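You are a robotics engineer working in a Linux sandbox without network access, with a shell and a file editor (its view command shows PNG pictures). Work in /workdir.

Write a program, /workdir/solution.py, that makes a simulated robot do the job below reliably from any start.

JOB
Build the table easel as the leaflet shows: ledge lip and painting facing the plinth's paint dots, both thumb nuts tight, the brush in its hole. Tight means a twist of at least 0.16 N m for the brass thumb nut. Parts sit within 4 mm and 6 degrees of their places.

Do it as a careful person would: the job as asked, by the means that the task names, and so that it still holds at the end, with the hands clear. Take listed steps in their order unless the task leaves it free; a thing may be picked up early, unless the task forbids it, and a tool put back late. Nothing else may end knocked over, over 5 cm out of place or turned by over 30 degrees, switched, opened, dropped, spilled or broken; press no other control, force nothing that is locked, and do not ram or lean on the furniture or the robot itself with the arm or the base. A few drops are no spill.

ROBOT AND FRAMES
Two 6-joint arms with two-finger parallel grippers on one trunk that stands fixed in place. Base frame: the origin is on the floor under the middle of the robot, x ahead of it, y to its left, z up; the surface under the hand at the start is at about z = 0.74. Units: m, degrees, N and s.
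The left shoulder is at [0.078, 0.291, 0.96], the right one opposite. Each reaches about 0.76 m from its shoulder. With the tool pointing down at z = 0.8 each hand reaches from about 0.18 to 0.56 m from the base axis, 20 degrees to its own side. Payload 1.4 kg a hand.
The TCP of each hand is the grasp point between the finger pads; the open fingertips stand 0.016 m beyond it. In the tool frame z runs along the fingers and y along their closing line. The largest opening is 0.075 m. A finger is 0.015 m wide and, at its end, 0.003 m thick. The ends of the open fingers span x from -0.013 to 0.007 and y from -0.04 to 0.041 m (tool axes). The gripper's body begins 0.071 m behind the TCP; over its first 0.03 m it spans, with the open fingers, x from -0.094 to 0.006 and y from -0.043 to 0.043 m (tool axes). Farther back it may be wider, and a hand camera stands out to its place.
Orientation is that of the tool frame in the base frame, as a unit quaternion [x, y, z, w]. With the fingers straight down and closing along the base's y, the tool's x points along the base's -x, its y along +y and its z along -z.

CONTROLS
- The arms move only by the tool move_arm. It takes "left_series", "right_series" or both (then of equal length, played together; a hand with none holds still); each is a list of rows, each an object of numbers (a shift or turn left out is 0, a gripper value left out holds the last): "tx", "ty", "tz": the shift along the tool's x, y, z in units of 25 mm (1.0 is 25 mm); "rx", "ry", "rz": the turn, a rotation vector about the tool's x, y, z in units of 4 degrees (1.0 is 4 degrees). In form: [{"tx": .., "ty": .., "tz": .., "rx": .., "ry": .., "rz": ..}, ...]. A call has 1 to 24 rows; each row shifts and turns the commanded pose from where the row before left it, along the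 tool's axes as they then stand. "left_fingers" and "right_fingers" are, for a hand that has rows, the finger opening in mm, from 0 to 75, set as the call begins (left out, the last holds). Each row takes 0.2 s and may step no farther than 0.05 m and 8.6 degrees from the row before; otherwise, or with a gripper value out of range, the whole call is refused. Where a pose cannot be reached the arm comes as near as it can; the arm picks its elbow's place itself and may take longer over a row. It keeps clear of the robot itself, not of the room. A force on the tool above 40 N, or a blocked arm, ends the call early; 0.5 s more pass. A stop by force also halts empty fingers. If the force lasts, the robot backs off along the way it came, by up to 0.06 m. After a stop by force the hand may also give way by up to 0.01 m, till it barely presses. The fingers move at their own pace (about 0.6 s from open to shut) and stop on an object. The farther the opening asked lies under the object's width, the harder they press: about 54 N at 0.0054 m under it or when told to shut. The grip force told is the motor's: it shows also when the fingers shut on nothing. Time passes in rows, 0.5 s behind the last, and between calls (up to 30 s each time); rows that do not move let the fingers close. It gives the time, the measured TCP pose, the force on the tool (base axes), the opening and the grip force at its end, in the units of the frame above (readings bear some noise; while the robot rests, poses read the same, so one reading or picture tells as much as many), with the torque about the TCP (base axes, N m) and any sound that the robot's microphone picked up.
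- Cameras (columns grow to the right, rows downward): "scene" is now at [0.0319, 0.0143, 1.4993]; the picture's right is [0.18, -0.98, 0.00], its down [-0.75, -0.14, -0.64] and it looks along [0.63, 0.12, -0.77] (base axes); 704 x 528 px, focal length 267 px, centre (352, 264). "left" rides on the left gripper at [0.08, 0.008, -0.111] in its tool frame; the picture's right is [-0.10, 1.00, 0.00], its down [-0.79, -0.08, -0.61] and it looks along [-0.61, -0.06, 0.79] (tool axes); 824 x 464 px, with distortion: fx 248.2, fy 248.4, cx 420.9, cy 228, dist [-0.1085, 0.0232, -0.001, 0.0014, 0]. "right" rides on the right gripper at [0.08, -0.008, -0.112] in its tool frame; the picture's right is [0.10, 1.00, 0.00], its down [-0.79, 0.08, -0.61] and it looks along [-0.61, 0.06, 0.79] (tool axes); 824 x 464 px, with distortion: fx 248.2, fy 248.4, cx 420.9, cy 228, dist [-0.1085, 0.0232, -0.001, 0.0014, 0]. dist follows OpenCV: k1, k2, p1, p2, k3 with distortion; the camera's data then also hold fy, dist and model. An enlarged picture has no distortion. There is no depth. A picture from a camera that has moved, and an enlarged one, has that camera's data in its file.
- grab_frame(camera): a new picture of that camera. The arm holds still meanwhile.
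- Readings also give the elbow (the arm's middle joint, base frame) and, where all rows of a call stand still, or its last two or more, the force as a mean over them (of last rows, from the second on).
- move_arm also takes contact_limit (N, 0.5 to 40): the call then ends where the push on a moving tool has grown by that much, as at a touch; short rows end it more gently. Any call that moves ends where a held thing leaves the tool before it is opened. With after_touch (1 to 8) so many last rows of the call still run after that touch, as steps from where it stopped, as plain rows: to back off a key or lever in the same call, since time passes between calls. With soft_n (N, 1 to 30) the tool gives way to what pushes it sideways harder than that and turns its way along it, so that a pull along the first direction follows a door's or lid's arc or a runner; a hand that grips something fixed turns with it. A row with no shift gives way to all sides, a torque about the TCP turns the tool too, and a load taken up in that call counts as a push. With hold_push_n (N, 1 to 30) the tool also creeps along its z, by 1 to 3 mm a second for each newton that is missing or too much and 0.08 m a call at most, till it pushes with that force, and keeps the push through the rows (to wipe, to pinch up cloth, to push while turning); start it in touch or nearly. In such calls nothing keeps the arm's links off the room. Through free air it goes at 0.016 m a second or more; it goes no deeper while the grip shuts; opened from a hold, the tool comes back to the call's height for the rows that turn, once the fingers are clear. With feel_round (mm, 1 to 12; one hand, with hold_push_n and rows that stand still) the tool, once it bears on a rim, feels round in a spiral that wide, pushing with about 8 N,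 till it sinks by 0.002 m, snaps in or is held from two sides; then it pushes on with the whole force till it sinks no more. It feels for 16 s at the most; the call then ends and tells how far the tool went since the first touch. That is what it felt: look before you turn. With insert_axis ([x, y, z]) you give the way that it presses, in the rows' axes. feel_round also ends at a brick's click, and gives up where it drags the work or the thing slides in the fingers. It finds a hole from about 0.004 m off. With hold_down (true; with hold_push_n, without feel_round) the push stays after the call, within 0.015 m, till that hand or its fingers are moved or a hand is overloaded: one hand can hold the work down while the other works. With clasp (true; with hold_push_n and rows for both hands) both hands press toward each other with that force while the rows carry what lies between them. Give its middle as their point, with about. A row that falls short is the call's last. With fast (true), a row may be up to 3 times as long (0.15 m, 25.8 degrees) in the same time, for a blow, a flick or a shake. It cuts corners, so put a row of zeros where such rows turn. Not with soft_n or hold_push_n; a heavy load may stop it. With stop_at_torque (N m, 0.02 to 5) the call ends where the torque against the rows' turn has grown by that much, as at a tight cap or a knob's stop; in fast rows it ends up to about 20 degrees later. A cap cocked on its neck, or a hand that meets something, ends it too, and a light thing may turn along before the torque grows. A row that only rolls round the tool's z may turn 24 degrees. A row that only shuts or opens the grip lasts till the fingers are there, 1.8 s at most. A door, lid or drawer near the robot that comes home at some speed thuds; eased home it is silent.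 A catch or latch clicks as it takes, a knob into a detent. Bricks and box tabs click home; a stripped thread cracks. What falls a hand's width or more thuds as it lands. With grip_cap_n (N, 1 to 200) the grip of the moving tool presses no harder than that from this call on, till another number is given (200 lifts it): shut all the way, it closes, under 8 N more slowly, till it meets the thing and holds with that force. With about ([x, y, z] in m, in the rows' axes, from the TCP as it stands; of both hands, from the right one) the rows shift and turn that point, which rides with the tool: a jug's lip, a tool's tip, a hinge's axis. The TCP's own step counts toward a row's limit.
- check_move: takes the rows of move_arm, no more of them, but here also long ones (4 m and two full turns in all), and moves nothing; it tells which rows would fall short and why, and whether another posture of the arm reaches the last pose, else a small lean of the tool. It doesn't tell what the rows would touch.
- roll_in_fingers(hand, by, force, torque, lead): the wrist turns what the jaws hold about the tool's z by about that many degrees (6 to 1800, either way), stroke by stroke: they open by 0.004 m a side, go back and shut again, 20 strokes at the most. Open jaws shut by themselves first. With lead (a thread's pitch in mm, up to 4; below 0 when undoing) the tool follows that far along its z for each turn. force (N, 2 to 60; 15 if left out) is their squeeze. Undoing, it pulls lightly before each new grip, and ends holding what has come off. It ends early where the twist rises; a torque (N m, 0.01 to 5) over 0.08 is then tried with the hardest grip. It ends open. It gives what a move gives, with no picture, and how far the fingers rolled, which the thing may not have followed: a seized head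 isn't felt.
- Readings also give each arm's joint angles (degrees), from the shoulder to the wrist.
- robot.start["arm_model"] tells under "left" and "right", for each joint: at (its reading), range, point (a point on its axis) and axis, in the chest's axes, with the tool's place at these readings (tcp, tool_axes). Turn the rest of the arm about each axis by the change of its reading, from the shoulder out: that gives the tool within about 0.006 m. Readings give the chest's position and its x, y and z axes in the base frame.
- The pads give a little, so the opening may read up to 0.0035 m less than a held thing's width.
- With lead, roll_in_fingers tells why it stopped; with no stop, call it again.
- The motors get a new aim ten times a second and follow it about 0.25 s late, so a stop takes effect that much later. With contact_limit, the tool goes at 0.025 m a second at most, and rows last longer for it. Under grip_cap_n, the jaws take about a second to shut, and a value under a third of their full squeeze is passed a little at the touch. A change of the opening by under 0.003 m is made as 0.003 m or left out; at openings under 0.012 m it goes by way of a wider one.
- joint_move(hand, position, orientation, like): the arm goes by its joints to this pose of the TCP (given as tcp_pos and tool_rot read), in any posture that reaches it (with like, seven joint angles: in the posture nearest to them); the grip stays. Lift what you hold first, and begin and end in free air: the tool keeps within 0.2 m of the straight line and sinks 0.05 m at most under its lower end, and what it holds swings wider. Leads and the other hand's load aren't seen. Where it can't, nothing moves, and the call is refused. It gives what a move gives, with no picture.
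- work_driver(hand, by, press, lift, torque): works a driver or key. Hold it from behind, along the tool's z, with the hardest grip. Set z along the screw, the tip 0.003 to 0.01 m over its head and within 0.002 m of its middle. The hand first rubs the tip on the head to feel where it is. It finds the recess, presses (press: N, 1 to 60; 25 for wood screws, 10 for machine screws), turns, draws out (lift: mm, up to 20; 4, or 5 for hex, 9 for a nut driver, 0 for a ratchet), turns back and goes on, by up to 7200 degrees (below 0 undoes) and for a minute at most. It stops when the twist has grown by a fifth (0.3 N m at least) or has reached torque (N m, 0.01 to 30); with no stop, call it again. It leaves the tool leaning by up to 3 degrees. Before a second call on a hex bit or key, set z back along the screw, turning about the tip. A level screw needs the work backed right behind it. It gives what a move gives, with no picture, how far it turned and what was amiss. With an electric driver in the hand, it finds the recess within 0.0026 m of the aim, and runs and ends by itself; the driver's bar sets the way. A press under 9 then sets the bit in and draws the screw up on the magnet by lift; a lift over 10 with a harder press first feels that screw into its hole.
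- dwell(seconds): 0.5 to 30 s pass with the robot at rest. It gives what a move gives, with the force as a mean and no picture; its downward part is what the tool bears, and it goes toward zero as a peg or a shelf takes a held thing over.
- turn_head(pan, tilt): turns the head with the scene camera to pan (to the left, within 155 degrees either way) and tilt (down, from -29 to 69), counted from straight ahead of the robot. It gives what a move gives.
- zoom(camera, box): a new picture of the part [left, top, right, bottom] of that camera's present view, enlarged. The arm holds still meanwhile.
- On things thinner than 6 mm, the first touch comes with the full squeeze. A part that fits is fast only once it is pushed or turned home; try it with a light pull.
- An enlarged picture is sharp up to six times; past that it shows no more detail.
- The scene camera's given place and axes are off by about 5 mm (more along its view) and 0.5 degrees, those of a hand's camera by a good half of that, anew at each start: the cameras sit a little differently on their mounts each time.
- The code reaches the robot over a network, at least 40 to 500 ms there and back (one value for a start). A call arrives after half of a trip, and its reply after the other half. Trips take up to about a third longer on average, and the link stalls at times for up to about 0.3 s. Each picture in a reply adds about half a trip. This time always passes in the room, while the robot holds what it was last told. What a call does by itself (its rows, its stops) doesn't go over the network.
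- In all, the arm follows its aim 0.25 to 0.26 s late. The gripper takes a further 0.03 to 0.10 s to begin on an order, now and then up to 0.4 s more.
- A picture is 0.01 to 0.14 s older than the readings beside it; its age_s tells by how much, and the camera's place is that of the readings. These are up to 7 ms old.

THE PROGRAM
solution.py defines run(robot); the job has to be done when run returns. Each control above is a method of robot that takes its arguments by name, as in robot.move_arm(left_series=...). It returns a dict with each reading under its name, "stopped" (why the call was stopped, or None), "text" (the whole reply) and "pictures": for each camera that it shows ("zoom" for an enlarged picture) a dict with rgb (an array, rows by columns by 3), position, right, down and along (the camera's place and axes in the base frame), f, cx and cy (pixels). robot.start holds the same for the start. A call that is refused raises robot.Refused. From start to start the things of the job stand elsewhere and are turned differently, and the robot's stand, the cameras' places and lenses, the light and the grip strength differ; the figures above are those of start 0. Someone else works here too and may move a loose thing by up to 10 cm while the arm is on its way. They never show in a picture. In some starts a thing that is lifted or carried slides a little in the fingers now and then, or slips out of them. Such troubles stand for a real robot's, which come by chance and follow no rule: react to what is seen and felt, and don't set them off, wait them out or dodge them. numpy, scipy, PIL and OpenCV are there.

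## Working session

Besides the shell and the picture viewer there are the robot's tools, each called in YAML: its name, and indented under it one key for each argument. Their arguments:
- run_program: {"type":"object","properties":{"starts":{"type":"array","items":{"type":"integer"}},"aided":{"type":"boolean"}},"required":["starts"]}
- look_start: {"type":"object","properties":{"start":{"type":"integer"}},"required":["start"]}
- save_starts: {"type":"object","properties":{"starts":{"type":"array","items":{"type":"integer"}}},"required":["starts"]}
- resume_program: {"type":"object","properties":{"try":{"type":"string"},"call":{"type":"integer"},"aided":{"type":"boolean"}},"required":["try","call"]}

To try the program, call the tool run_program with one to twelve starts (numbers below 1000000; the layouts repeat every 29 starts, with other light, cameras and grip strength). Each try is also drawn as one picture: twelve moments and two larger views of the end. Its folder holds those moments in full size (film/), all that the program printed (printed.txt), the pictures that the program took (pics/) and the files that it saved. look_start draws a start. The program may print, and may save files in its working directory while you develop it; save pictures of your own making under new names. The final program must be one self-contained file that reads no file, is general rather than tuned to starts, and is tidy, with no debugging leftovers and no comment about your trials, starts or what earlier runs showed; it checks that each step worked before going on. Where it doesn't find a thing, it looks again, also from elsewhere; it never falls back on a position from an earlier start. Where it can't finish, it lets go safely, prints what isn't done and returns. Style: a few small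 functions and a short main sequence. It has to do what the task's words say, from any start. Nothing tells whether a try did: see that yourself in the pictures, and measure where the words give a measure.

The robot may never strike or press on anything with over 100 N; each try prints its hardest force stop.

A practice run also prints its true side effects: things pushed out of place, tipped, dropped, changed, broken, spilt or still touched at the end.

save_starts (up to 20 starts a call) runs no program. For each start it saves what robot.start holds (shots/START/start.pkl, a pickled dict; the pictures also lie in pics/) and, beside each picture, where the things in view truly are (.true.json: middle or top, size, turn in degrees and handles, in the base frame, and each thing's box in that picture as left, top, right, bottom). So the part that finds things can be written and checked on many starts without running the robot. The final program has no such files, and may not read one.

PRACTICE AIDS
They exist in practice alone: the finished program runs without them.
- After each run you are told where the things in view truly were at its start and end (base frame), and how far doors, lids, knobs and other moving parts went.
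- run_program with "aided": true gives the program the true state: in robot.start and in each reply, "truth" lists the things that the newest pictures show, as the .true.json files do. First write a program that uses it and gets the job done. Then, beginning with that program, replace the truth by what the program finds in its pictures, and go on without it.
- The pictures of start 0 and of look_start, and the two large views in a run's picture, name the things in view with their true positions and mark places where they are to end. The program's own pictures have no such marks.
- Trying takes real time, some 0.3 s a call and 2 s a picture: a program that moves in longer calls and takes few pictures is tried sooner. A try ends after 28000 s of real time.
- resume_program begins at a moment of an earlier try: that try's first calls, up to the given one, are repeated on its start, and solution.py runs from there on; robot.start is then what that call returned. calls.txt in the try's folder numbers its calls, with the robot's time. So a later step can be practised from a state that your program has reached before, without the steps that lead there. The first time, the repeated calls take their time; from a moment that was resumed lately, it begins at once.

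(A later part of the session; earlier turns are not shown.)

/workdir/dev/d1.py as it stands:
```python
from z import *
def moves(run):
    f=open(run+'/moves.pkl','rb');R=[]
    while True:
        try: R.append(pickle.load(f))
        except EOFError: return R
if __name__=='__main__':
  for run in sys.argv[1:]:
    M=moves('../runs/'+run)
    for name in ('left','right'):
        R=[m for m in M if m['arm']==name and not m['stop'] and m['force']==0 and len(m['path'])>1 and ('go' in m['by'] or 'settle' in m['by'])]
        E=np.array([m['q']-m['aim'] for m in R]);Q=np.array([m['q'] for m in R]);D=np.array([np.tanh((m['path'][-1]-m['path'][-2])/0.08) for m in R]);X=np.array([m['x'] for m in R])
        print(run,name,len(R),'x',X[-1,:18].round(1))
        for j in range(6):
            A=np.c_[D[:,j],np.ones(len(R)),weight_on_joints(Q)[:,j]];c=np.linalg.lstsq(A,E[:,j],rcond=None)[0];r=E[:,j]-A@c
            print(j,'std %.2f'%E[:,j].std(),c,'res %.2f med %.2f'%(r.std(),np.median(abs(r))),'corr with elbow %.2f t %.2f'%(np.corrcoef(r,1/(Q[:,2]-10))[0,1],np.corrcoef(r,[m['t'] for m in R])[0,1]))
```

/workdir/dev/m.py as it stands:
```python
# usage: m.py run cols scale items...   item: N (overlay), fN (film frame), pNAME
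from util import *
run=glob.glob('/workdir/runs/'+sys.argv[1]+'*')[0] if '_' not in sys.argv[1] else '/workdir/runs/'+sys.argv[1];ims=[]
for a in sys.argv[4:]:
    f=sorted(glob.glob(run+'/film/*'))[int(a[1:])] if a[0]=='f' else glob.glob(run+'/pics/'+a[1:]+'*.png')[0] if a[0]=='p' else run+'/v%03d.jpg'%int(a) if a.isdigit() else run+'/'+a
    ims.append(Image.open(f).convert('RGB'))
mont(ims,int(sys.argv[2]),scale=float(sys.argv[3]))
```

View /tmp/m.png

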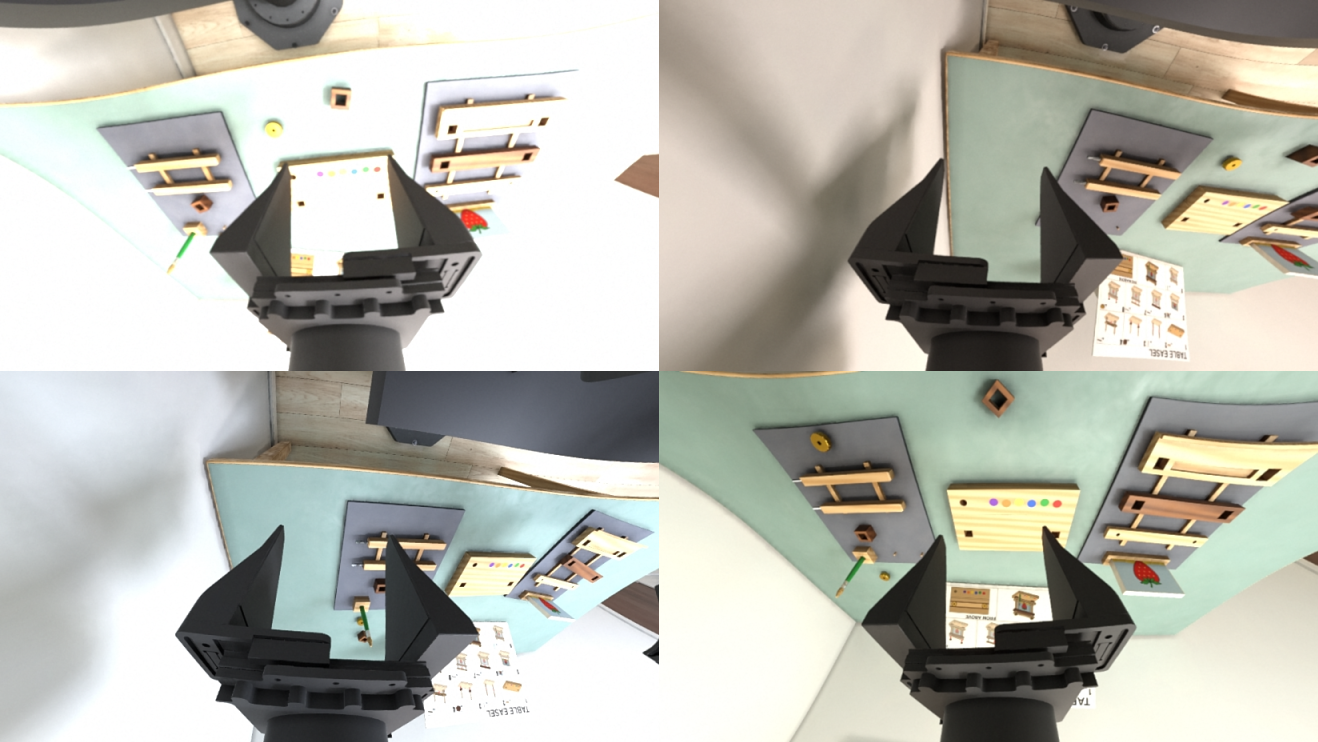

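```bash
cd /workdir && awk '/STEP 6/,/STEP 8/' runs/033_start17/log.txt | grep -v "obs plinth.*OK\|choose" | cut -c1-150 | head -120
```

```text
[146 248s] STEP 6 fit ['spacer'] cpu 33
[151 268s]   obs spacer right v59 FAIL 0.09 [-2.4 2.0 -0.7 0.3 0.1 0.8] -> [391.8 -275.0 759.4]
[152 268s]   search spacer right v60 0.65 [388.1 -362.4 762.9 8.6 -144.7 -93.3]
[152 268s] TROUBLE the spacer was not where it had been ['run', 'attempt', 'fit', 'pick']
[156 278s]   obs spacer right v61 OK 0.58 [5.4 -1.4 4.0 -1.0 -8.2 7.1] -> [393.0 -363.7 765.7]
[158 280s]   obs spacer right v62 OK 0.61 [-0.2 1.1 0.1 0.1 -0.7 -1.6] -> [392.9 -363.1 766.0]
[159 282s]   settle 0 [0.3 0.3 0.6] [-0.5 -0.4 -0.1] droop [2.6 0.2 2.9 0.1 -0.5 -0.2]
[162 286s]   obs spacer right v63 OK 0.65 [1.2 -0.2 -2.2 -3.9 -0.6 -0.4] -> [393.4 -361.5 801.0]
[162 286s] PICKED spacer right w 29.3 [0.3 -7.3 4.4]
[166 294s]   obs spacer right v65 OK 0.60 [-0.7 0.8 -0.4 -0.8 -0.4 -0.2] -> [401.5 83.8 979.4]
[168 302s]   watch left True [391.2 418.1 1094.2]
[170 302s]   obs upright right v66 OK 0.73 [-1.7 0.9 -3.1 0.1 0.1 0.3] -> [400.4 83.0 848.3]
[170 302s]   obs upright left v67 OK 0.81 [-0.1 1.7 -2.4 -0.0 0.8 -0.1] -> [400.5 83.5 847.8]
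[170 302s]   obs spacer right v66 OK 0.62 [-1.6 0.6 0.2 0.1 0.1 0.0] -> [401.4 83.4 980.2]
[170 302s]   obs spacer left v67 FAIL 0.33 [-0.4 -0.3 0.0 0.1 -0.0 -0.4] -> [401.4 83.4 980.2]
[170 302s]   obs spacer right v66 OK 0.56 [7.3 0.3 -0.0 0.1 0.0 -0.1] -> [406.9 83.5 980.1]
[170 302s]   obs spacer left v67 FAIL 0.33 [4.0 0.4 3.1 0.2 0.3 1.8] -> [406.9 83.5 980.1]
[170 302s]   inspect spacer 1 [6.2 0.3 202.1] [0.3 -0.1 -0.3]
[171 305s]   settle 1 [1.1 -0.3 -1.7] [0.0 -0.1 -0.3] droop [1.9 0.4 4.0 0.3 -0.5 -0.2]
[173 308s]   settle 1 [4.2 5.1 13.2] [-0.7 -2.1 2.5] droop [1.9 0.4 4.0 0.3 -0.5 -0.2]
[175 308s]   obs upright right v68 OK 0.95 [-1.2 1.4 -1.5 -1.2 0.2 -0.1] -> [400.4 84.9 847.7]
[175 308s]   obs upright left v69 OK 0.85 [0.3 1.2 -1.1 -0.1 0.4 0.2] -> [400.6 85.2 847.6]
[175 308s]   obs spacer right v68 OK 0.68 [3.8 0.1 0.2 -0.2 -0.1 -0.0] -> [407.5 88.2 961.5]
[175 308s]   obs spacer left v69 FAIL 0.34 [2.8 0.1 1.2 0.2 -0.4 0.5] -> [407.5 88.2 961.5]
[175 308s]   obs spacer right v68 OK 0.60 [3.0 0.2 0.3 -0.0 -0.1 -0.0] -> [409.8 88.3 961.7]
[175 308s]   obs spacer left v69 FAIL 0.33 [0.4 -0.1 1.1 0.1 -0.3 0.6] -> [409.8 88.3 961.7]
[175 308s]   inspect spacer 1 [9.2 2.5 183.7] [2.3 2.6 -0.8]
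[177 313s]   settle 1 [4.8 5.0 14.2] [-0.7 -2.2 2.5] droop [1.9 0.4 4.0 0.3 -0.5 -0.2]
[179 313s]   obs upright right v70 OK 0.85 [-2.3 0.4 -0.9 -1.0 -0.7 -0.4] -> [400.1 86.1 847.6]
[179 313s]   obs upright left v71 OK 0.84 [-2.4 0.8 -1.3 -0.1 -1.5 0.1] -> [398.3 86.3 847.6]
[179 313s]   obs spacer right v70 OK 0.55 [0.8 -0.1 0.5 0.3 0.2 -0.1] -> [406.5 91.1 961.7]
[179 313s]   obs spacer left v71 FAIL 0.35 [-1.6 -0.3 1.5 0.1 0.3 1.8] -> [406.5 91.1 961.7]
[179 313s]   obs spacer right v70 OK 0.89 [3.5 -1.1 13.6 0.2 -3.4 -1.6] -> [409.8 90.2 975.3]
[179 313s]   obs spacer left v71 FAIL 0.29 [-1.6 0.2 -1.8 -0.0 -0.0 0.9] -> [409.8 90.2 975.3]
[179 313s]   inspect spacer 1 [14.2 2.1 197.4] [5.6 2.5 -1.1]
[181 318s]   settle 1 [11.0 5.7 26.1] [-0.3 -4.3 4.1] droop [1.9 0.4 4.0 0.3 -0.5 -0.2]
[183 318s]   obs upright right v72 OK 0.82 [-1.8 1.3 -1.8 -0.8 -0.2 0.0] -> [397.8 87.4 847.4]
[183 318s]   obs upright left v73 OK 0.81 [-1.8 0.3 -0.8 -0.1 -0.8 0.1] -> [397.0 87.7 847.4]
[183 318s]   obs spacer right v72 OK 0.84 [2.7 0.3 0.1 0.2 0.1 -0.3] -> [408.2 92.4 974.3]
[183 318s]   obs spacer left v73 FAIL 0.30 [2.1 0.4 -0.2 -0.5 -0.1 0.2] -> [408.2 92.4 974.3]
[183 318s]   obs spacer right v72 OK 0.72 [-3.6 -0.1 8.1 -2.4 -13.4 -1.1] -> [404.7 91.9 982.4]
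[183 318s]   obs spacer left v73 FAIL 0.22 [0.6 0.3 -1.2 0.3 0.3 -0.7] -> [404.7 91.9 982.4]
[183 318s]   inspect spacer 1 [13.9 1.4 205.0] [17.5 2.2 -2.7]
[184 323s]   press [156] {} -> [21.4 9.1 194.1] [7.1 4.7 -2.4] [1.7, -0.1, 6.6]
[185 326s]   press [156.0 1.0 3.0] {} -> [17.4 5.9 196.0] [6.2 4.5 -2.3] [0.8, -1.6, 8.3]
[187 326s]   obs upright right v74 OK 0.84 [-4.4 1.2 -2.1 -0.5 -0.9 0.1] -> [395.7 88.4 847.2]
[187 326s]   obs upright left v75 OK 0.77 [-1.8 0.3 -0.5 -0.1 -0.7 0.1] -> [394.9 88.5 847.2]
[187 326s]   obs spacer right v74 FAIL 0.13 [-0.2 -0.0 -0.1 0.4 -0.0 -0.3] -> [411.1 95.1 975.3]
[187 326s]   obs spacer left v75 FAIL 0.22 [-2.0 -0.0 -0.7 0.2 0.1 0.6] -> [411.1 95.1 975.3]
[187 326s]   obs spacer right v74 OK 0.77 [1.3 0.5 -4.4 1.3 -4.5 -0.8] -> [412.3 95.5 970.9]
[187 326s]   obs spacer left v75 FAIL 0.25 [2.0 0.2 0.7 -0.2 2.1 1.8] -> [412.3 95.5 970.9]
[187 326s]   inspect spacer 1 [23.9 4.3 193.1] [10.6 5.3 -3.1]
[189 331s]   settle 1 [17.7 4.5 21.6] [-0.9 -5.4 3.3] droop [1.9 0.4 4.0 0.3 -0.5 -0.2]
[191 331s]   obs upright right v76 OK 0.85 [-2.5 -0.9 -1.2 0.5 -0.7 0.0] -> [394.1 87.8 847.0]
[191 331s]   obs upright left v77 OK 0.71 [-2.0 0.0 0.2 -0.1 -1.3 0.7] -> [392.8 87.9 847.1]
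[191 331s]   obs spacer right v76 FAIL 0.46 [1.4 -1.2 -0.6 0.5 1.2 0.0] -> [407.3 95.1 971.0]
[191 331s]   obs spacer left v77 FAIL 0.29 [5.4 0.1 2.0 -0.3 1.1 1.4] -> [407.3 95.1 971.0]
[191 331s]   obs spacer right v76 FAIL 0.41 [1.2 -1.4 -0.3 0.7 0.2 0.4] -> [407.3 95.1 971.0]
[191 331s]   obs spacer left v77 FAIL 0.44 [-7.6 1.1 -7.8 -1.1 -27.1 -3.5] -> [407.3 95.1 971.0]
[191 331s]   inspect spacer 0 [21.8 4.8 193.0] [5.3 2.8 -2.1]
[193 336s]   settle 1 [22.2 5.7 21.7] [-0.8 -5.7 3.7] droop [1.9 0.4 4.0 0.3 -0.5 -0.2]
[195 336s]   obs upright right v78 OK 0.90 [-0.8 0.3 0.3 0.2 -0.2 0.0] -> [392.6 87.9 847.1]
[195 336s]   obs upright left v79 OK 0.71 [-0.1 0.3 0.1 -0.0 -0.3 0.5] -> [392.3 88.0 847.1]
[195 336s]   obs spacer right v78 OK 0.72 [-0.2 -0.0 0.1 0.7 -0.6 0.3] -> [408.0 94.9 970.5]
[195 336s]   obs spacer left v79 FAIL 0.28 [5.5 0.0 1.7 -0.2 1.0 2.2] -> [408.0 94.9 970.5]
[195 336s]   obs spacer right v78 OK 0.77 [-0.2 0.0 0.1 0.4 -0.2 0.4] -> [407.9 94.9 970.6]
[195 336s]   obs spacer left v79 FAIL 0.30 [-15.5 -0.7 2.9 -0.7 -22.5 -1.1] -> [407.9 94.9 970.6]
[195 336s]   inspect spacer 1 [23.5 4.7 192.7] [6.2 3.5 -2.6]
[197 341s]   settle 1 [19.6 5.3 22.9] [-1.0 -5.4 3.5] droop [1.9 0.4 4.0 0.3 -0.5 -0.2]
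[199 341s]   obs upright right v80 OK 0.89 [-1.2 -0.3 0.4 0.2 -0.3 0.0] -> [391.9 87.6 847.1]
[199 341s]   obs upright left v81 OK 0.72 [-1.1 -0.2 0.5 0.1 -0.5 1.0] -> [391.4 87.6 847.1]
[199 341s]   obs spacer right v80 OK 0.77 [0.1 0.0 -0.0 0.1 -0.1 0.3] -> [404.5 94.8 971.3]
[199 341s]   obs spacer left v81 FAIL 0.38 [-14.2 -0.3 2.9 -0.6 -21.4 -2.8] -> [404.5 94.8 971.3]
[199 341s]   obs spacer right v80 OK 0.77 [0.0 0.0 0.0 0.1 -0.1 0.3] -> [404.5 94.8 971.3]
[199 341s]   obs spacer left v81 FAIL 0.33 [-13.9 0.0 2.1 -0.7 -21.2 -2.2] -> [404.5 94.8 971.3]
[199 341s]   inspect spacer 1 [21.6 5.1 193.4] [5.4 3.0 -2.1]
[200 345s]   press [156] {} -> [25.8 7.8 192.3] [7.1 4.4 -2.7] [2.7, 2.3, 7.8]
[201 348s]   press [156.0 1.0 3.0] {} -> [22.4 5.7 194.3] [6.8 4.3 -2.4] [2.7, -2.2, 6.3]
[203 348s]   obs upright right v82 OK 0.85 [-0.4 1.4 -0.6 -0.7 0.1 0.1] -> [391.2 88.7 847.1]
[203 348s]   obs upright left v83 OK 0.71 [1.6 0.8 -0.2 0.0 0.9 0.6] -> [391.9 88.9 847.1]
[203 348s]   obs spacer right v82 OK 0.54 [0.3 0.6 -0.5 0.2 2.1 1.2] -> [406.2 94.8 971.8]
[203 348s]   obs spacer left v83 FAIL 0.22 [2.4 0.4 0.4 0.1 -0.1 0.1] -> [406.2 94.8 971.8]
[203 348s]   obs spacer right v82 OK 0.57 [-0.5 0.0 0.1 0.2 -0.0 0.8] -> [405.6 94.8 971.8]
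[203 348s]   obs spacer left v83 FAIL 0.22 [3.1 0.4 0.5 0.0 -0.3 0.0] -> [405.6 94.8 971.8]
[203 348s]   inspect spacer 1 [21.3 3.3 193.9] [4.8 4.4 -1.6]
[205 353s]   settle 1 [19.8 4.4 25.9] [-0.9 -5.5 3.9] droop [1.9 0.4 4.0 0.3 -0.5 -0.2]
[207 353s]   obs upright right v84 OK 0.92 [-0.3 -0.7 0.5 0.4 0.1 -0.0] -> [391.9 88.3 847.1]
[207 353s]   obs upright left v85 OK 0.69 [0.9 0.5 -0.2 0.1 0.6 0.5] -> [392.4 88.4 847.1]
[207 353s]   obs spacer right v84 OK 0.53 [1.0 0.9 -0.2 -0.4 0.9 -0.0] -> [404.3 95.3 974.7]
[207 353s]   obs spacer left v85 FAIL 0.21 [4.4 0.7 0.3 0.0 -0.1 0.3] -> [404.3 95.3 974.7]
[207 353s]   obs spacer right v84 OK 0.67 [2.2 -0.3 4.3 -2.8 2.6 -0.7] -> [406.4 94.8 979.0]
[207 353s]   obs spacer left v85 FAIL 0.24 [2.3 0.4 1.4 0.3 -0.0 0.3] -> [406.4 94.8 979.0]
[207 353s]   inspect spacer 1 [20.5 3.6 201.0] [2.4 1.0 -3.0]
[209 358s]   settle 1 [20.4 5.5 30.5] [-1.3 -5.9 4.4] droop [1.9 0.4 4.0 0.3 -0.5 -0.2]
[211 358s]   obs upright right v86 OK 0.86 [-0.8 0.2 -0.5 -0.3 -0.1 -0.0] -> [392.2 88.7 847.0]
[211 358s]   obs upright left v87 OK 0.74 [1.0 0.7 -0.2 -0.0 0.3 0.5] -> [392.5 88.8 847.0]
[211 358s]   obs spacer right v86 FAIL 0.37 [-0.6 -0.0 0.3 0.5 0.2 -0.3] -> [405.3 94.8 979.8]
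[211 358s]   obs spacer left v87 FAIL 0.38 [3.7 0.7 -1.0 -0.0 -0.7 0.1] -> [405.3 94.8 979.8]
[211 358s]   obs spacer right v86 OK 0.76 [-0.8 0.6 -4.1 2.0 -3.4 -0.8] -> [404.7 95.3 975.6]
[211 358s]   obs spacer left v87 FAIL 0.28 [4.5 0.2 -1.6 -0.2 6.6 0.1] -> [404.7 95.3 975.6]
[211 358s]   inspect spacer 1 [19.8 4.2 197.8] [8.9 5.2 -3.1]
[213 363s]   settle 1 [18.5 5.0 26.6] [-1.1 -5.6 3.6] droop [1.9 0.4 4.0 0.3 -0.5 -0.2]
[215 363s]   obs upright right v88 OK 0.87 [-0.4 -0.6 -0.2 0.1 0.1 -0.0] -> [392.5 88.5 847.0]
[215 363s]   obs upright left v89 OK 0.75 [0.6 0.5 -0.3 0.0 0.3 0.4] -> [392.7 88.6 847.0]
[215 363s]   obs spacer right v88 OK 0.52 [0.3 -0.8 0.0 0.7 -0.6 1.0] -> [404.9 95.1 976.5]
[215 363s]   obs spacer left v89 FAIL 0.22 [5.0 0.7 -1.4 -0.1 0.2 -0.0] -> [404.9 95.1 976.5]
[215 363s]   obs spacer right v88 OK 0.61 [3.7 -0.3 3.6 -3.5 3.9 -1.0] -> [408.0 94.7 980.1]
[215 363s]   obs spacer left v89 FAIL 0.32 [0.8 0.4 -0.2 0.5 -0.2 0.7] -> [408.0 94.7 980.1]
[215 363s]   inspect spacer 1 [21.4 3.3 202.1] [2.1 1.3 -2.3]
[216 367s]   press [171] {} -> [21.0 6.2 202.5] [6.1 4.0 -2.7] [3.4, 2.8, 6.1]
[217 372s]   press [156] {} -> [2.3 -1.9 161.2] [0.7 0.2 -0.7] [0.5, 0.5, 2.4]
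[218 373s]   press [171] {} -> [0.7 -2.3 170.5] [0.3 -0.2 -0.4] [0.3, 0.2, -0.8]
[219 375s]   press [156] {} -> [0.4 -1.3 159.4] [0.4 0.2 -0.5] [0.6, -0.3, 1.2]
[220 377s]   press [171] {} -> [-0.4 -0.9 171.0] [0.1 -0.3 -0.2] [0.1, 0.2, -2.1]
[221 380s]   press [156] {} -> [-0.3 0.7 159.2] [0.4 0.4 -0.1] [0.4, 0.0, 1.6]
[222 381s]   press [171] {} -> [-0.6 -0.2 170.2] [0.1 0.0 -0.2] [-0.2, -1.0, -1.6]
[223 383s]   press [156] {} -> [-0.8 1.0 159.4] [0.3 0.4 -0.2] [0.0, 0.7, 1.3]
[224 385s]   press [171] {} -> [-0.9 0.0 170.9] [0.2 0.0 -0.3] [-1.2, -1.1, -2.5]
[225 387s]   press [156] {} -> [-1.4 0.7 159.0] [0.4 0.4 -0.2] [-0.4, -1.0, 0.5]
[227 387s]   obs upright right v90 FAIL 0.86 [4.0 -6.3 0.0 2.5 0.6 -0.1] -> [392.7 88.6 847.0]
```

```bash
cd /workdir && python3 dev/m.py 033_start17 3 0.62 59 60 61 62 63 66 67 69 71; awk '/STEP 6/,/STEP 8/' runs/033_start17/log.txt | grep -v "obs plinth.*OK\|choose\|obs upright" | cut -c1-150 | sed -n '86,135p'
```

```text
[216 367s]   press [171] {} -> [21.0 6.2 202.5] [6.1 4.0 -2.7] [3.4, 2.8, 6.1]
[217 372s]   press [156] {} -> [2.3 -1.9 161.2] [0.7 0.2 -0.7] [0.5, 0.5, 2.4]
[218 373s]   press [171] {} -> [0.7 -2.3 170.5] [0.3 -0.2 -0.4] [0.3, 0.2, -0.8]
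[219 375s]   press [156] {} -> [0.4 -1.3 159.4] [0.4 0.2 -0.5] [0.6, -0.3, 1.2]
[220 377s]   press [171] {} -> [-0.4 -0.9 171.0] [0.1 -0.3 -0.2] [0.1, 0.2, -2.1]
[221 380s]   press [156] {} -> [-0.3 0.7 159.2] [0.4 0.4 -0.1] [0.4, 0.0, 1.6]
[222 381s]   press [171] {} -> [-0.6 -0.2 170.2] [0.1 0.0 -0.2] [-0.2, -1.0, -1.6]
[223 383s]   press [156] {} -> [-0.8 1.0 159.4] [0.3 0.4 -0.2] [0.0, 0.7, 1.3]
[224 385s]   press [171] {} -> [-0.9 0.0 170.9] [0.2 0.0 -0.3] [-1.2, -1.1, -2.5]
[225 387s]   press [156] {} -> [-1.4 0.7 159.0] [0.4 0.4 -0.2] [-0.4, -1.0, 0.5]
[227 387s]   obs spacer right v90 FAIL 0.38 [0.5 0.0 0.2 0.3 0.1 -0.2] -> [385.8 90.5 936.9]
[227 387s]   obs spacer left v91 FAIL 0.29 [-3.8 -0.1 -0.8 -0.2 0.8 0.8] -> [385.8 90.5 936.9]
[227 387s]   obs spacer right v90 FAIL 0.46 [-4.2 -0.3 -3.4 2.2 -3.8 -2.2] -> [385.8 90.5 936.9]
[227 387s]   obs spacer left v91 FAIL 0.33 [-2.2 -0.7 5.5 0.4 0.8 0.9] -> [385.8 90.5 936.9]
[227 387s]   inspect spacer 0 [-1.2 -1.1 158.9] [0.4 0.3 -0.3]
[228 390s]   press [143.9 0.0 0.0] {} -> [0.6 7.1 157.8] [1.7 1.8 -0.3] [-1.8, 1.9, 4.9]
[229 394s]   press [149.8 2.0 2.0] {} -> [-8.9 -3.5 137.6] [-1.6 -1.5 0.3] [-0.7, -0.9, 0.6]
[230 396s]   press [122.6 0.0 0.0] {} -> [-3.9 1.0 126.0] [-0.2 0.3 0.1] [-1.6, -1.6, 0.9]
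[231 398s]   press [111.0 0.0 0.0] {} -> [-4.5 1.3 114.0] [-0.3 0.1 0.2] [-1.5, 0.3, 2.8]
[232 400s]   press [99.0 0.0 0.0] {} -> [-4.4 1.1 103.7] [-0.1 0.2 0.3] [-2.1, 0.6, 2.5]
[233 403s]   press [88.7 0.0 0.0] {} -> [-6.1 1.5 90.7] [-0.4 -0.1 0.4] [-1.8, -0.2, 1.6]
[234 405s]   press [75.7 0.0 0.0] {} -> [-6.6 1.4 78.1] [-0.5 -0.0 0.6] [-2.4, 0.5, 2.8]
[235 407s]   press [63.1 0.0 0.0] {} -> [-7.5 1.3 65.8] [-0.9 -0.4 0.5] [-2.4, -0.3, 2.2]
[236 409s]   press [50.8 0.0 0.0] {} -> [-8.5 0.8 51.3] [-0.9 -0.5 0.6] [-2.8, -0.2, 2.0]
[237 412s]   press [36.3 0.0 0.0] {} -> [-9.3 0.7 37.1] [-1.0 -0.7 0.7] [-2.3, 0.4, 2.4]
[238 414s]   press [22.1 0.0 0.0] {} -> [-9.4 0.2 23.1] [-1.0 -0.8 0.7] [-3.0, -0.3, 2.1]
[239 416s]   press [8.1 0.0 0.0] {} -> [-9.8 0.3 18.9] [-0.6 -1.2 0.8] [-5.3, -1.6, 8.3]
[240 418s]   press [3.9 0.0 0.0] {} -> [-9.6 0.6 18.8] [-0.3 -1.4 0.8] [-6.6, -3.1, 10.2]
[241 421s]   press [10.8 2.0 2.0] {} -> [-10.3 0.6 18.4] [-0.5 -1.6 1.1] [-5.9, -5.0, 7.8]
[246 426s]   obs spacer left v92 FAIL 0.37 [-2.1 -1.4 0.7 -0.1 1.6 2.4] -> [400.7 82.8 778.0]
[246 426s]   obs spacer right v93 OK 0.64 [-3.2 2.2 -3.9 -0.2 -0.1 0.6] -> [400.3 83.3 776.3]
[246 426s]   inspect spacer 1 [-0.1 0.4 -1.7] [0.3 -0.1 0.2]
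[246 426s] SEATED spacer [24.8 85.4 10.3] [-0.4 -0.2 -1.7 0.3 -0.1 0.2]
[246 426s] STEP 7 fit ['spacer', 2] cpu 55
[252 445s]   obs spacer right v94 OK 0.97 [0.9 -2.7 1.2 1.0 0.2 0.1] -> [496.2 -122.6 752.0]
[254 447s]   obs spacer right v95 OK 0.93 [-0.4 0.6 0.4 0.2 -0.1 0.2] -> [496.0 -122.4 752.2]
[259 457s]   settle 4 [0.9 -0.2 0.6] [0.1 0.2 -0.0] droop [0.4 -2.0 -0.0 0.1 0.0 0.2]
[262 461s]   obs spacer right v96 OK 0.85 [-0.1 0.2 0.2 0.4 0.2 -0.1] -> [496.2 -123.7 782.9]
[262 461s] PICKED spacer right w 28.9 [-0.0 4.1 11.1]
[265 466s]   obs spacer right v98 OK 0.91 [-0.2 -0.1 0.0 0.1 0.1 0.1] -> [400.6 -87.6 976.7]
[266 470s]   watch left True [203.1 26.9 1164.9]
[269 470s]   obs spacer right v99 OK 0.88 [-0.1 -1.4 0.1 -0.1 0.1 0.5] -> [399.8 -87.1 977.6]
[269 470s]   obs spacer left v100 OK 0.91 [1.0 -2.3 -0.6 -0.4 -0.1 -0.1] -> [400.0 -88.3 977.8]
[269 470s]   obs spacer scene v101 OK 0.83 [-0.1 0.2 -0.1 -0.1 0.1 -0.1] -> [399.9 -88.2 977.8]
[269 470s]   inspect spacer 3 [-0.8 -1.5 199.8] [0.6 -0.2 0.2]
[270 473s]   settle 1 [0.5 -0.6 -2.0] [0.2 0.2 -0.2] droop [0.2 -1.6 1.2 0.2 0.2 0.2]
[272 477s]   settle 1 [0.0 -0.7 -0.9] [-0.3 -0.0 0.2] droop [0.1 -1.2 1.7 0.2 0.0 0.1]
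[275 477s]   obs spacer right v102 OK 0.92 [-0.1 -0.2 -0.0 0.2 0.1 0.3] -> [401.5 -87.0 946.5]
[275 477s]   obs spacer left v103 OK 0.77 [0.1 -0.3 -1.1 0.2 -0.2 0.1] -> [401.4 -87.0 946.4]
[275 477s]   obs spacer scene v104 OK 0.80 [-0.7 0.6 -0.4 -0.3 0.1 -0.1] -> [401.2 -86.5 946.2]
```

View /tmp/m.png

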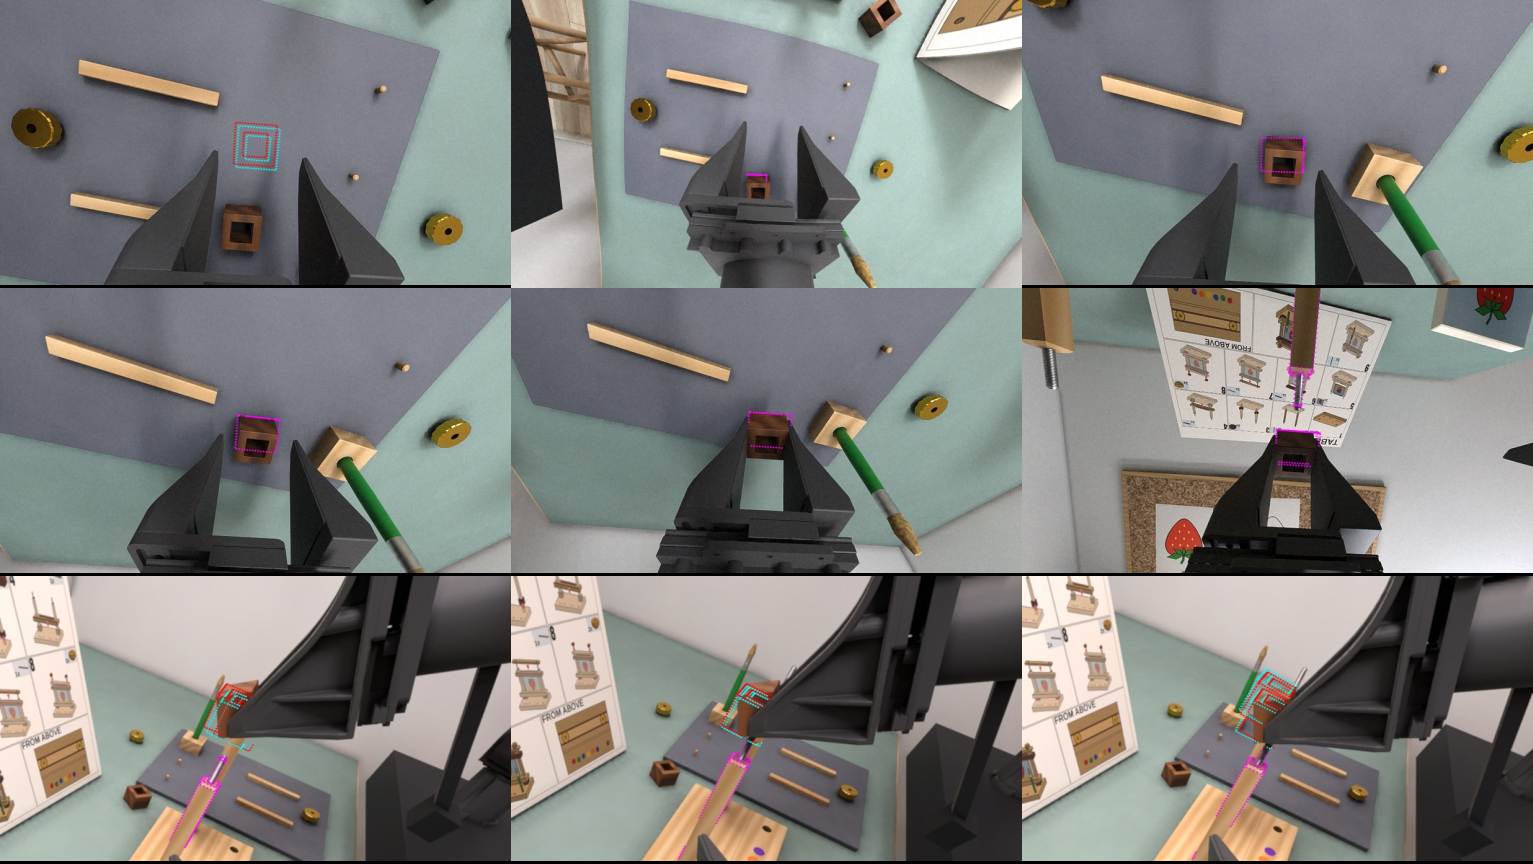

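```bash
cd /workdir && awk '/STEP 4/,0' runs/033_start19/log.txt | grep -v "obs plinth.*OK\|obs upright.*OK\|TROUBLE the right arm" | cut -c1-165 | awk '/STEP 6/,0' | head -130
```

```text
[154 276s] STEP 6 fit ['spacer'] cpu 33
[154 276s]   choose spacer [403.6 -277.5 759.5] 85.0 4.1 left tilt 54 skew 0
[154 276s]   choose spacer [403.6 -277.5 759.5] -85.0 2.4 right tilt 40 skew 0
[154 276s]   choose spacer [191.1 117.1 751.4] 85.0 1.9 left tilt 40 skew 0
[154 276s]   choose spacer [191.1 117.1 751.4] -85.0 2.9 right tilt 40 skew 0
[154 276s]   choose spacer [191.1 117.1 751.4] 85.0 1.9 left tilt 40 skew 0
[158 292s]   obs spacer left v66 OK 0.67 [-3.2 1.3 3.8 2.4 5.8 -0.5] -> [189.5 117.6 754.2]
[160 294s]   obs spacer left v67 OK 0.71 [-1.2 0.4 0.3 0.9 2.4 0.4] -> [189.3 117.6 754.3]
[162 298s]   settle 1 [1.0 1.2 -0.3] [-0.2 0.3 -0.3] droop [-0.6 -0.7 0.2 -0.2 -0.1 -0.1]
[165 302s]   obs spacer left v68 OK 0.57 [-1.8 -0.8 2.8 -0.0 0.5 0.9] -> [187.2 119.0 791.2]
[165 302s] PICKED spacer left w 29.7 [5.7 0.3 11.1]
[168 309s]   obs spacer left v70 OK 0.71 [0.7 0.1 0.8 0.3 0.1 0.1] -> [398.1 128.4 977.6]
[169 314s]   watch right True [480.9 -113.2 1053.1]
[172 314s]   obs upright left v71 FAIL 0.00 [0.0 -0.0 -0.0 -0.0 -0.0 0.0] -> [399.9 128.1 849.0]
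[172 314s]   obs spacer left v71 OK 0.68 [0.5 0.2 0.6 0.8 -0.2 0.2] -> [398.0 128.6 977.4]
[172 314s]   obs spacer right v72 OK 0.90 [-2.6 -2.5 0.2 -8.0 -2.9 0.4] -> [397.5 126.8 977.2]
[172 314s]   obs spacer scene v73 OK 0.95 [-0.9 -1.3 -0.2 -1.2 -0.7 0.3] -> [397.2 126.0 976.9]
[172 314s]   inspect spacer 3 [-1.4 -3.5 199.0] [-2.1 7.6 0.3]
[173 318s]   settle 1 [0.2 0.8 2.8] [0.3 0.6 0.3] droop [-0.8 -1.2 -1.5 0.1 0.1 -0.1]
[175 322s]   settle 1 [-0.6 -0.3 -1.4] [-0.2 0.1 -0.0] droop [-0.4 -1.0 -0.7 0.2 0.0 -0.0]
[178 322s]   obs upright left v74 FAIL 0.00 [0.0 0.0 0.0 -0.0 0.0 0.0] -> [399.1 128.0 847.8]
[178 322s]   obs spacer left v74 OK 0.97 [0.6 -0.0 1.6 -0.0 -0.1 0.0] -> [397.4 126.8 946.1]
[178 322s]   obs spacer right v75 OK 0.96 [-0.7 1.0 0.6 -0.6 -0.6 0.6] -> [397.6 126.8 946.8]
[178 322s]   obs spacer scene v76 OK 0.77 [-0.3 0.7 0.1 -0.4 -0.3 0.4] -> [397.7 127.3 946.6]
[178 322s]   inspect spacer 3 [-1.2 -0.7 168.6] [-0.4 0.7 0.1]
[179 325s]   settle 1 [0.6 0.1 -0.8] [0.2 0.0 0.2] droop [-0.7 -1.1 -0.2 0.2 0.2 0.0]
[182 325s]   obs upright left v77 FAIL 0.00 [0.0 0.0 0.0 0.0 0.0 0.0] -> [399.1 127.9 847.6]
[182 325s]   obs spacer left v77 OK 0.96 [0.5 -0.2 1.3 0.0 -0.1 -0.0] -> [398.6 127.4 946.3]
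[182 325s]   obs spacer right v78 OK 0.99 [-1.0 0.1 -0.2 -0.2 -0.2 0.4] -> [398.5 127.4 946.3]
[182 325s]   obs spacer scene v79 OK 0.79 [-0.7 -0.4 -0.2 -0.2 -0.2 0.2] -> [398.3 127.2 946.0]
[182 325s]   inspect spacer 3 [-0.7 -0.8 168.0] [-0.4 0.3 -0.1]
[184 331s]   settle 2 [0.3 0.6 -1.0] [0.0 -0.0 -0.0] droop [-0.5 -1.1 0.2 0.2 0.1 0.0]
[187 331s]   obs upright left v80 FAIL 0.00 [0.0 0.0 0.0 0.0 -0.0 -0.0] -> [399.2 128.0 847.6]
[187 331s]   obs spacer left v80 OK 0.95 [0.6 -0.1 1.3 0.0 -0.0 -0.1] -> [398.4 127.7 946.2]
[187 331s]   obs spacer right v81 OK 0.98 [-0.8 0.0 -0.2 -0.1 -0.1 0.3] -> [398.3 127.7 946.1]
[187 331s]   obs spacer scene v82 OK 0.80 [-0.5 -0.4 0.0 -0.2 -0.2 0.1] -> [398.1 127.5 946.0]
[187 331s]   inspect spacer 3 [-0.9 -0.6 168.0] [-0.2 0.3 -0.0]
[188 334s]   press [156] {} -> [-0.4 -0.5 157.0] [-0.0 -0.0 -0.2] [0.0, 0.5, 1.5]
[191 334s]   obs upright left v83 FAIL 0.00 [-0.0 -0.0 0.0 -0.0 -0.0 -0.0] -> [399.2 128.1 847.6]
[191 334s]   obs spacer left v83 OK 0.94 [0.6 -0.1 1.3 -0.0 0.0 -0.1] -> [397.6 127.5 934.8]
[191 334s]   obs spacer right v84 OK 0.95 [-0.1 0.1 -0.0 0.1 -0.0 0.3] -> [397.6 127.5 934.9]
[191 334s]   obs spacer scene v85 OK 0.76 [-0.3 -0.1 0.1 -0.2 -0.1 0.2] -> [397.5 127.5 934.8]
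[191 334s]   inspect spacer 3 [-1.3 -0.6 156.8] [-0.1 0.1 -0.1]
[192 338s]   press [141.8 0.0 0.0] {} -> [-1.7 0.2 142.1] [-0.1 -0.1 0.0] [0.4, -0.5, 1.1]
[193 340s]   press [127.1 0.0 0.0] {} -> [-0.5 0.8 126.9] [-0.3 -0.1 0.1] [-0.3, 0.6, 1.4]
[194 342s]   press [111.9 0.0 0.0] {} -> [-1.5 0.3 111.0] [-0.1 -0.1 0.0] [-0.5, 0.4, 0.9]
[195 345s]   press [96.0 0.0 0.0] {} -> [-2.0 0.5 93.7] [0.0 -0.1 0.0] [-0.7, -0.1, 1.0]
[196 347s]   press [78.7 0.0 0.0] {} -> [-1.5 -0.1 77.5] [-0.2 -0.1 -0.1] [0.8, 0.7, 2.0]
[197 349s]   press [62.5 0.0 0.0] {} -> [-2.2 -0.5 61.6] [0.1 -0.1 0.1] [0.5, 0.1, 1.6]
[198 352s]   press [46.6 0.0 0.0] {} -> [-2.4 -0.4 46.1] [-0.2 -0.1 0.1] [-0.2, 0.3, 0.7]
[199 354s]   press [31.1 0.0 0.0] {} -> [-1.7 -0.4 31.2] [-0.4 -0.1 0.1] [0.1, 1.9, 1.7]
[200 356s]   press [21.6 0.0 0.0] {} -> [-1.1 -0.4 24.8] [-0.3 -0.1 0.1] [0.2, 1.9, 4.1]
[205 361s]   obs spacer left v86 OK 0.75 [-0.4 1.5 -0.9 -0.0 0.0 -0.1] -> [400.2 128.3 777.9]
[205 361s]   obs spacer scene v87 OK 0.89 [-0.4 -0.1 -0.5 -0.1 0.1 0.5] -> [400.0 128.2 777.4]
[205 361s]   inspect spacer 2 [-0.2 0.2 -0.6] [-0.1 0.1 0.1]
[205 361s] SEATED spacer [24.7 85.3 11.4] [0.3 0.3 -0.6 -0.1 0.1 0.1]
[205 361s] STEP 7 fit ['spacer', 2] cpu 42
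[205 361s]   choose spacer [403.4 -277.5 759.5] -85.0 2.4 right tilt 40 skew 0
[210 378s]   obs spacer right v88 OK 0.82 [-0.6 2.3 1.2 5.4 1.7 0.5] -> [402.6 -275.6 760.6]
[212 381s]   obs spacer right v89 OK 0.79 [-0.3 0.2 -0.8 1.0 -0.2 0.1] -> [402.5 -275.6 760.4]
[218 394s]   settle 5 [4.2 -2.0 7.7] [-1.4 0.1 -0.8] droop [-11.1 10.0 -12.0 0.2 1.5 0.8]
[221 397s]   obs spacer right v90 FAIL 0.43 [0.3 0.9 -0.9 1.1 0.4 -1.0] -> [396.5 -267.5 780.7]
[221 397s]   obs spacer right v90 OK 0.83 [0.4 7.4 -0.8 2.7 0.3 -1.1] -> [396.6 -260.3 780.3]
[221 397s] PICKED spacer right w 29.0 [-11.8 0.1 15.2]
[224 404s]   obs spacer right v92 OK 0.74 [0.2 -0.2 -0.3 -1.7 -0.2 -0.2] -> [386.9 -33.3 962.0]
[225 410s]   watch left True [480.4 194.3 1041.1]
[228 410s]   obs upright right v93 FAIL 0.00 [-0.4 2.2 1.0 -0.2 0.9 0.6] -> [399.4 -41.8 849.0]
[228 410s]   obs spacer right v93 OK 0.76 [0.2 -0.3 0.1 -1.7 -0.3 -0.1] -> [387.1 -33.1 961.9]
[228 410s]   obs spacer left v94 OK 0.97 [0.2 -2.7 2.8 -7.0 -0.9 -0.6] -> [387.7 -34.6 964.0]
[228 410s]   obs spacer scene v95 OK 0.96 [-0.8 -0.2 0.3 -1.0 0.1 0.2] -> [387.5 -34.7 963.9]
[228 410s]   inspect spacer 3 [-12.4 5.4 185.9] [1.1 6.6 0.6]
[229 413s]   settle 1 [-9.4 12.0 -7.5] [1.0 0.9 -0.4] droop [-11.1 10.0 -12.0 0.2 1.5 0.8]
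[231 417s]   settle 1 [-6.7 18.5 15.0] [-0.0 5.4 -3.2] droop [-11.1 10.0 -12.0 0.2 1.5 0.8]
[234 417s]   obs upright scene v98 FAIL 0.93 [0.0 3.4 0.3 -2.1 0.3 -0.3] -> [401.4 -40.8 848.1]
[234 417s]   obs spacer right v96 OK 0.74 [0.0 -0.2 0.6 -1.3 0.0 0.1] -> [392.7 -23.8 962.3]
[234 417s]   obs spacer left v97 OK 0.96 [-0.5 0.1 2.7 0.1 -0.4 -0.2] -> [392.8 -23.5 963.7]
[234 417s]   obs spacer scene v98 OK 0.90 [-0.0 1.2 0.5 0.2 0.0 -0.1] -> [392.8 -22.8 963.6]
[234 417s]   inspect spacer 3 [-9.4 16.9 185.6] [-2.5 -5.1 2.2]
[236 422s]   settle 1 [-7.6 17.9 15.9] [0.3 5.3 -3.0] droop [-11.1 10.0 -12.0 0.2 1.5 0.8]
[239 422s]   obs upright scene v101 FAIL 0.92 [-0.0 2.5 0.1 -1.6 0.2 0.3] -> [402.3 -39.2 848.2]
[239 422s]   obs spacer right v99 OK 0.72 [0.1 -0.6 0.3 -1.0 0.0 0.1] -> [394.9 -21.0 963.3]
[239 422s]   obs spacer left v100 OK 0.96 [-0.2 -0.4 1.8 0.2 -0.2 -0.1] -> [394.9 -20.8 964.0]
[239 422s]   obs spacer scene v101 OK 0.88 [-0.1 0.5 0.4 0.1 0.1 -0.1] -> [394.9 -20.6 964.0]
[239 422s]   inspect spacer 3 [-8.9 16.6 186.0] [-1.9 -5.2 2.2]
[241 428s]   settle 1 [-7.7 16.9 16.6] [0.1 5.3 -3.0] droop [-11.1 10.0 -12.0 0.2 1.5 0.8]
[244 428s]   obs spacer right v102 OK 0.74 [0.1 -0.7 0.1 -0.7 0.0 0.2] -> [396.0 -19.1 964.2]
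[244 428s]   obs spacer left v103 OK 0.96 [0.4 -0.7 1.2 0.3 -0.1 -0.1] -> [396.0 -19.1 964.7]
[244 428s]   obs spacer scene v104 OK 0.83 [-0.0 -0.1 0.3 0.2 0.2 -0.2] -> [396.1 -19.2 964.8]
[244 428s]   inspect spacer 3 [-10.8 13.7 186.8] [-1.9 -5.4 2.1]
[245 433s]   press [156] {} -> [-5.9 21.8 186.5] [-2.9 -7.5 2.9] [-1.8, -3.5, 11.5]
[246 436s]   press [156.0 1.0 3.0] {} -> [-6.0 22.2 186.7] [-3.0 -7.4 2.8] [-1.3, -3.8, 10.9]
[249 436s]   obs upright scene v107 FAIL 0.96 [0.1 1.9 0.1 -1.3 0.3 1.0] -> [404.7 -35.8 847.8]
[249 436s]   obs spacer right v105 OK 0.74 [0.1 -0.3 0.0 -0.5 -0.0 0.2] -> [400.5 -12.4 963.4]
[249 436s]   obs spacer left v106 OK 0.96 [0.1 -0.6 1.7 0.4 -0.1 0.0] -> [400.6 -12.3 964.2]
[249 436s]   obs spacer scene v107 OK 0.83 [-0.0 0.2 0.3 0.3 0.1 -0.2] -> [400.7 -12.3 964.3]
[249 436s]   inspect spacer 3 [-7.8 19.4 186.4] [-3.2 -7.5 2.8]
[251 441s]   settle 1 [-12.4 10.5 -15.3] [2.0 0.2 0.6] droop [-11.1 10.0 -12.0 0.2 1.5 0.8]
[254 441s]   obs upright right v108 FAIL 0.50 [-0.5 -1.4 -0.4 0.3 0.0 -0.0] -> [404.8 -35.4 847.8]
[254 441s]   obs upright scene v110 FAIL 0.29 [-0.1 -0.5 -0.1 -0.0 -0.1 0.1] -> [402.8 -35.1 847.8]
[254 441s]   obs spacer right v108 OK 0.77 [0.0 -0.3 -0.2 -0.5 0.0 0.2] -> [395.8 -20.6 930.5]
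[254 441s]   obs spacer left v109 OK 0.97 [-1.0 0.1 -1.3 0.1 -0.0 -0.1] -> [395.4 -20.5 929.8]
[254 441s]   obs spacer scene v110 OK 0.80 [-1.5 0.5 -0.8 -0.2 0.2 -0.0] -> [394.5 -20.1 929.0]
[254 441s]   inspect spacer 3 [-10.9 8.8 151.0] [2.1 0.0 1.1]
[256 447s]   settle 1 [-12.8 10.6 -14.3] [1.6 0.3 0.4] droop [-11.1 10.0 -12.0 0.2 1.5 0.8]
[259 447s]   obs upright scene v113 FAIL 0.30 [0.3 -0.1 0.2 -0.6 0.2 0.0] -> [400.5 -34.9 847.7]
[259 447s]   obs spacer right v111 OK 0.77 [0.0 -0.3 -0.0 -0.4 0.0 0.2] -> [392.0 -20.1 932.1]
[259 447s]   obs spacer left v112 OK 0.97 [-0.4 0.1 -0.4 0.3 -0.1 0.0] -> [392.0 -20.1 932.0]
[259 447s]   obs spacer scene v113 OK 0.84 [-0.8 1.0 -0.3 -0.0 0.1 0.0] -> [391.5 -19.4 931.5]
[259 447s]   inspect spacer 3 [-9.7 9.4 153.5] [1.3 -0.3 0.8]
[261 452s]   settle 1 [-12.4 10.6 -14.0] [1.8 0.2 0.3] droop [-11.1 10.0 -12.0 0.2 1.5 0.8]
[264 452s]   obs upright scene v116 FAIL 0.24 [-0.0 -0.6 0.0 -0.2 0.0 0.0] -> [400.8 -35.4 847.8]
[264 452s]   obs spacer right v114 OK 0.75 [0.1 -0.3 0.4 -0.4 0.0 0.2] -> [387.2 -18.9 931.5]
[264 452s]   obs spacer left v115 OK 1.00 [-0.3 -0.3 0.4 0.4 -0.1 0.0] -> [387.2 -18.9 931.8]
[264 452s]   obs spacer scene v116 OK 0.81 [-0.7 0.5 -0.0 -0.0 0.0 -0.0] -> [387.0 -18.6 931.5]
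[264 452s]   inspect spacer 3 [-15.2 11.3 153.5] [1.6 -0.2 1.1]
[265 455s]   press [156] {} -> [-11.7 11.6 150.1] [1.0 -0.4 1.0] [-1.4, 0.8, -0.5]
[268 455s]   obs upright scene v119 FAIL 0.28 [-0.2 -1.2 -0.0 0.1 -0.1 0.1] -> [399.2 -34.5 847.9]
[268 455s]   obs spacer right v117 OK 0.74 [0.1 -0.3 0.3 -0.3 0.0 0.2] -> [390.2 -19.2 927.0]
[268 455s]   obs spacer left v118 OK 0.98 [-0.5 -0.2 0.2 0.3 -0.1 -0.1] -> [390.3 -19.2 927.2]
[268 455s]   obs spacer scene v119 OK 0.84 [-0.8 0.7 -0.3 -0.0 0.1 0.0] -> [389.9 -18.8 926.8]
[268 455s]   inspect spacer 3 [-9.5 9.7 148.8] [1.0 -0.4 0.9]
[269 459s]   press [133.8 0.0 0.0] {} -> [-11.2 15.4 127.2] [0.4 -1.5 1.4] [0.0, 2.3, 1.3]
[270 461s]   press [112.2 0.0 0.0] {} -> [-10.3 16.6 108.1] [-0.1 -2.1 1.6] [1.4, 1.9, 1.9]
[271 464s]   press [93.1 0.0 0.0] {} -> [-9.7 17.1 89.5] [0.1 -2.2 1.7] [0.9, 2.2, 1.4]
[272 466s]   press [74.5 0.0 0.0] {} -> [-9.1 18.2 73.2] [-0.8 -2.7 1.7] [-0.3, 1.6, 2.4]
[273 468s]   press [58.2 0.0 0.0] {} -> [-9.0 19.1 57.8] [-0.8 -2.8 1.8] [0.5, 2.5, 2.1]
[274 470s]   press [42.8 0.0 0.0] {} -> [-7.6 19.8 43.5] [-0.8 -3.0 1.8] [1.4, 2.8, 2.0]
[275 473s]   press [28.5 0.0 0.0] {} -> [-7.6 21.1 30.5] [-0.9 -3.4 2.1] [0.5, 2.7, 2.4]
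[276 475s]   press [15.5 0.0 0.0] {} -> [-6.8 21.5 19.1] [-1.2 -3.5 2.2] [-1.3, 3.3, 1.8]
[277 477s]   press [9.8 0.0 0.0] {} -> [-7.2 21.7 12.5] [-1.0 -3.7 2.3] [-1.0, 3.0, 2.5]
```

```bash
cd /workdir && python3 dev/m.py 033_start19 3 0.62 88 89 90 66 67 68; cat dev/d2.py
```

```text
from d1 import *
def plot(t,Y,lim,title,w=700,h=220):
    im=np.full((h,w,3),255,np.uint8);t=np.array(t,float)
    for g in (-2/3,-1/3,0,1/3,2/3): cv2.line(im,(0,int(h/2-g*h/2)),(w,int(h/2-g*h/2)),(200,200,200) if g else (0,0,0))
    for c,col in enumerate([(255,0,0),(0,160,0),(0,0,255)]):
        for a,b in zip(t,Y[:,c]): cv2.circle(im,(int(5+(a-t.min())/np.ptp(t)*(w-10)),int(h/2-np.clip(b/lim,-1,1)*h/2)),2,col,-1)
    cv2.putText(im,'%s +-%g  x %.0f..%.0f'%(title,lim,t.min(),t.max()),(5,14),0,.5,(0,0,0));cv2.rectangle(im,(0,0),(w-1,h-1),(0,0,0));return im
if __name__=='__main__':
  ims=[]
  for run in sys.argv[1:]:
    M=moves('../runs/'+run)
    for name in ('left','right'):
        side=1 if name=='right' else -1
        R=[m for m in M if m['arm']==name and not m['stop'] and m['force']==0 and len(m['path'])>1 and ('go' in m['by'] or 'settle' in m['by'])]
        Q=np.array([m['q'] for m in R]);A=np.array([m['aim'] for m in R]);D=np.array([np.tanh((m['path'][-1]-m['path'][-2])/0.08) for m in R]);t=[m['t'] for m in R]
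        Tq=frames(side,Q+LAG*D)[-1];Ta=frames(side,A)[-1]
        dp=(Tq-Ta)[:,:3,3];dr=Rotation.from_matrix(Tq[:,:3,:3]@np.swapaxes(Ta[:,:3,:3],1,2)).as_rotvec(degrees=True)
        ims+=[plot(t,dp,15,run+name),plot(t,dr,3,'rot')]
  mont(ims,2)
```

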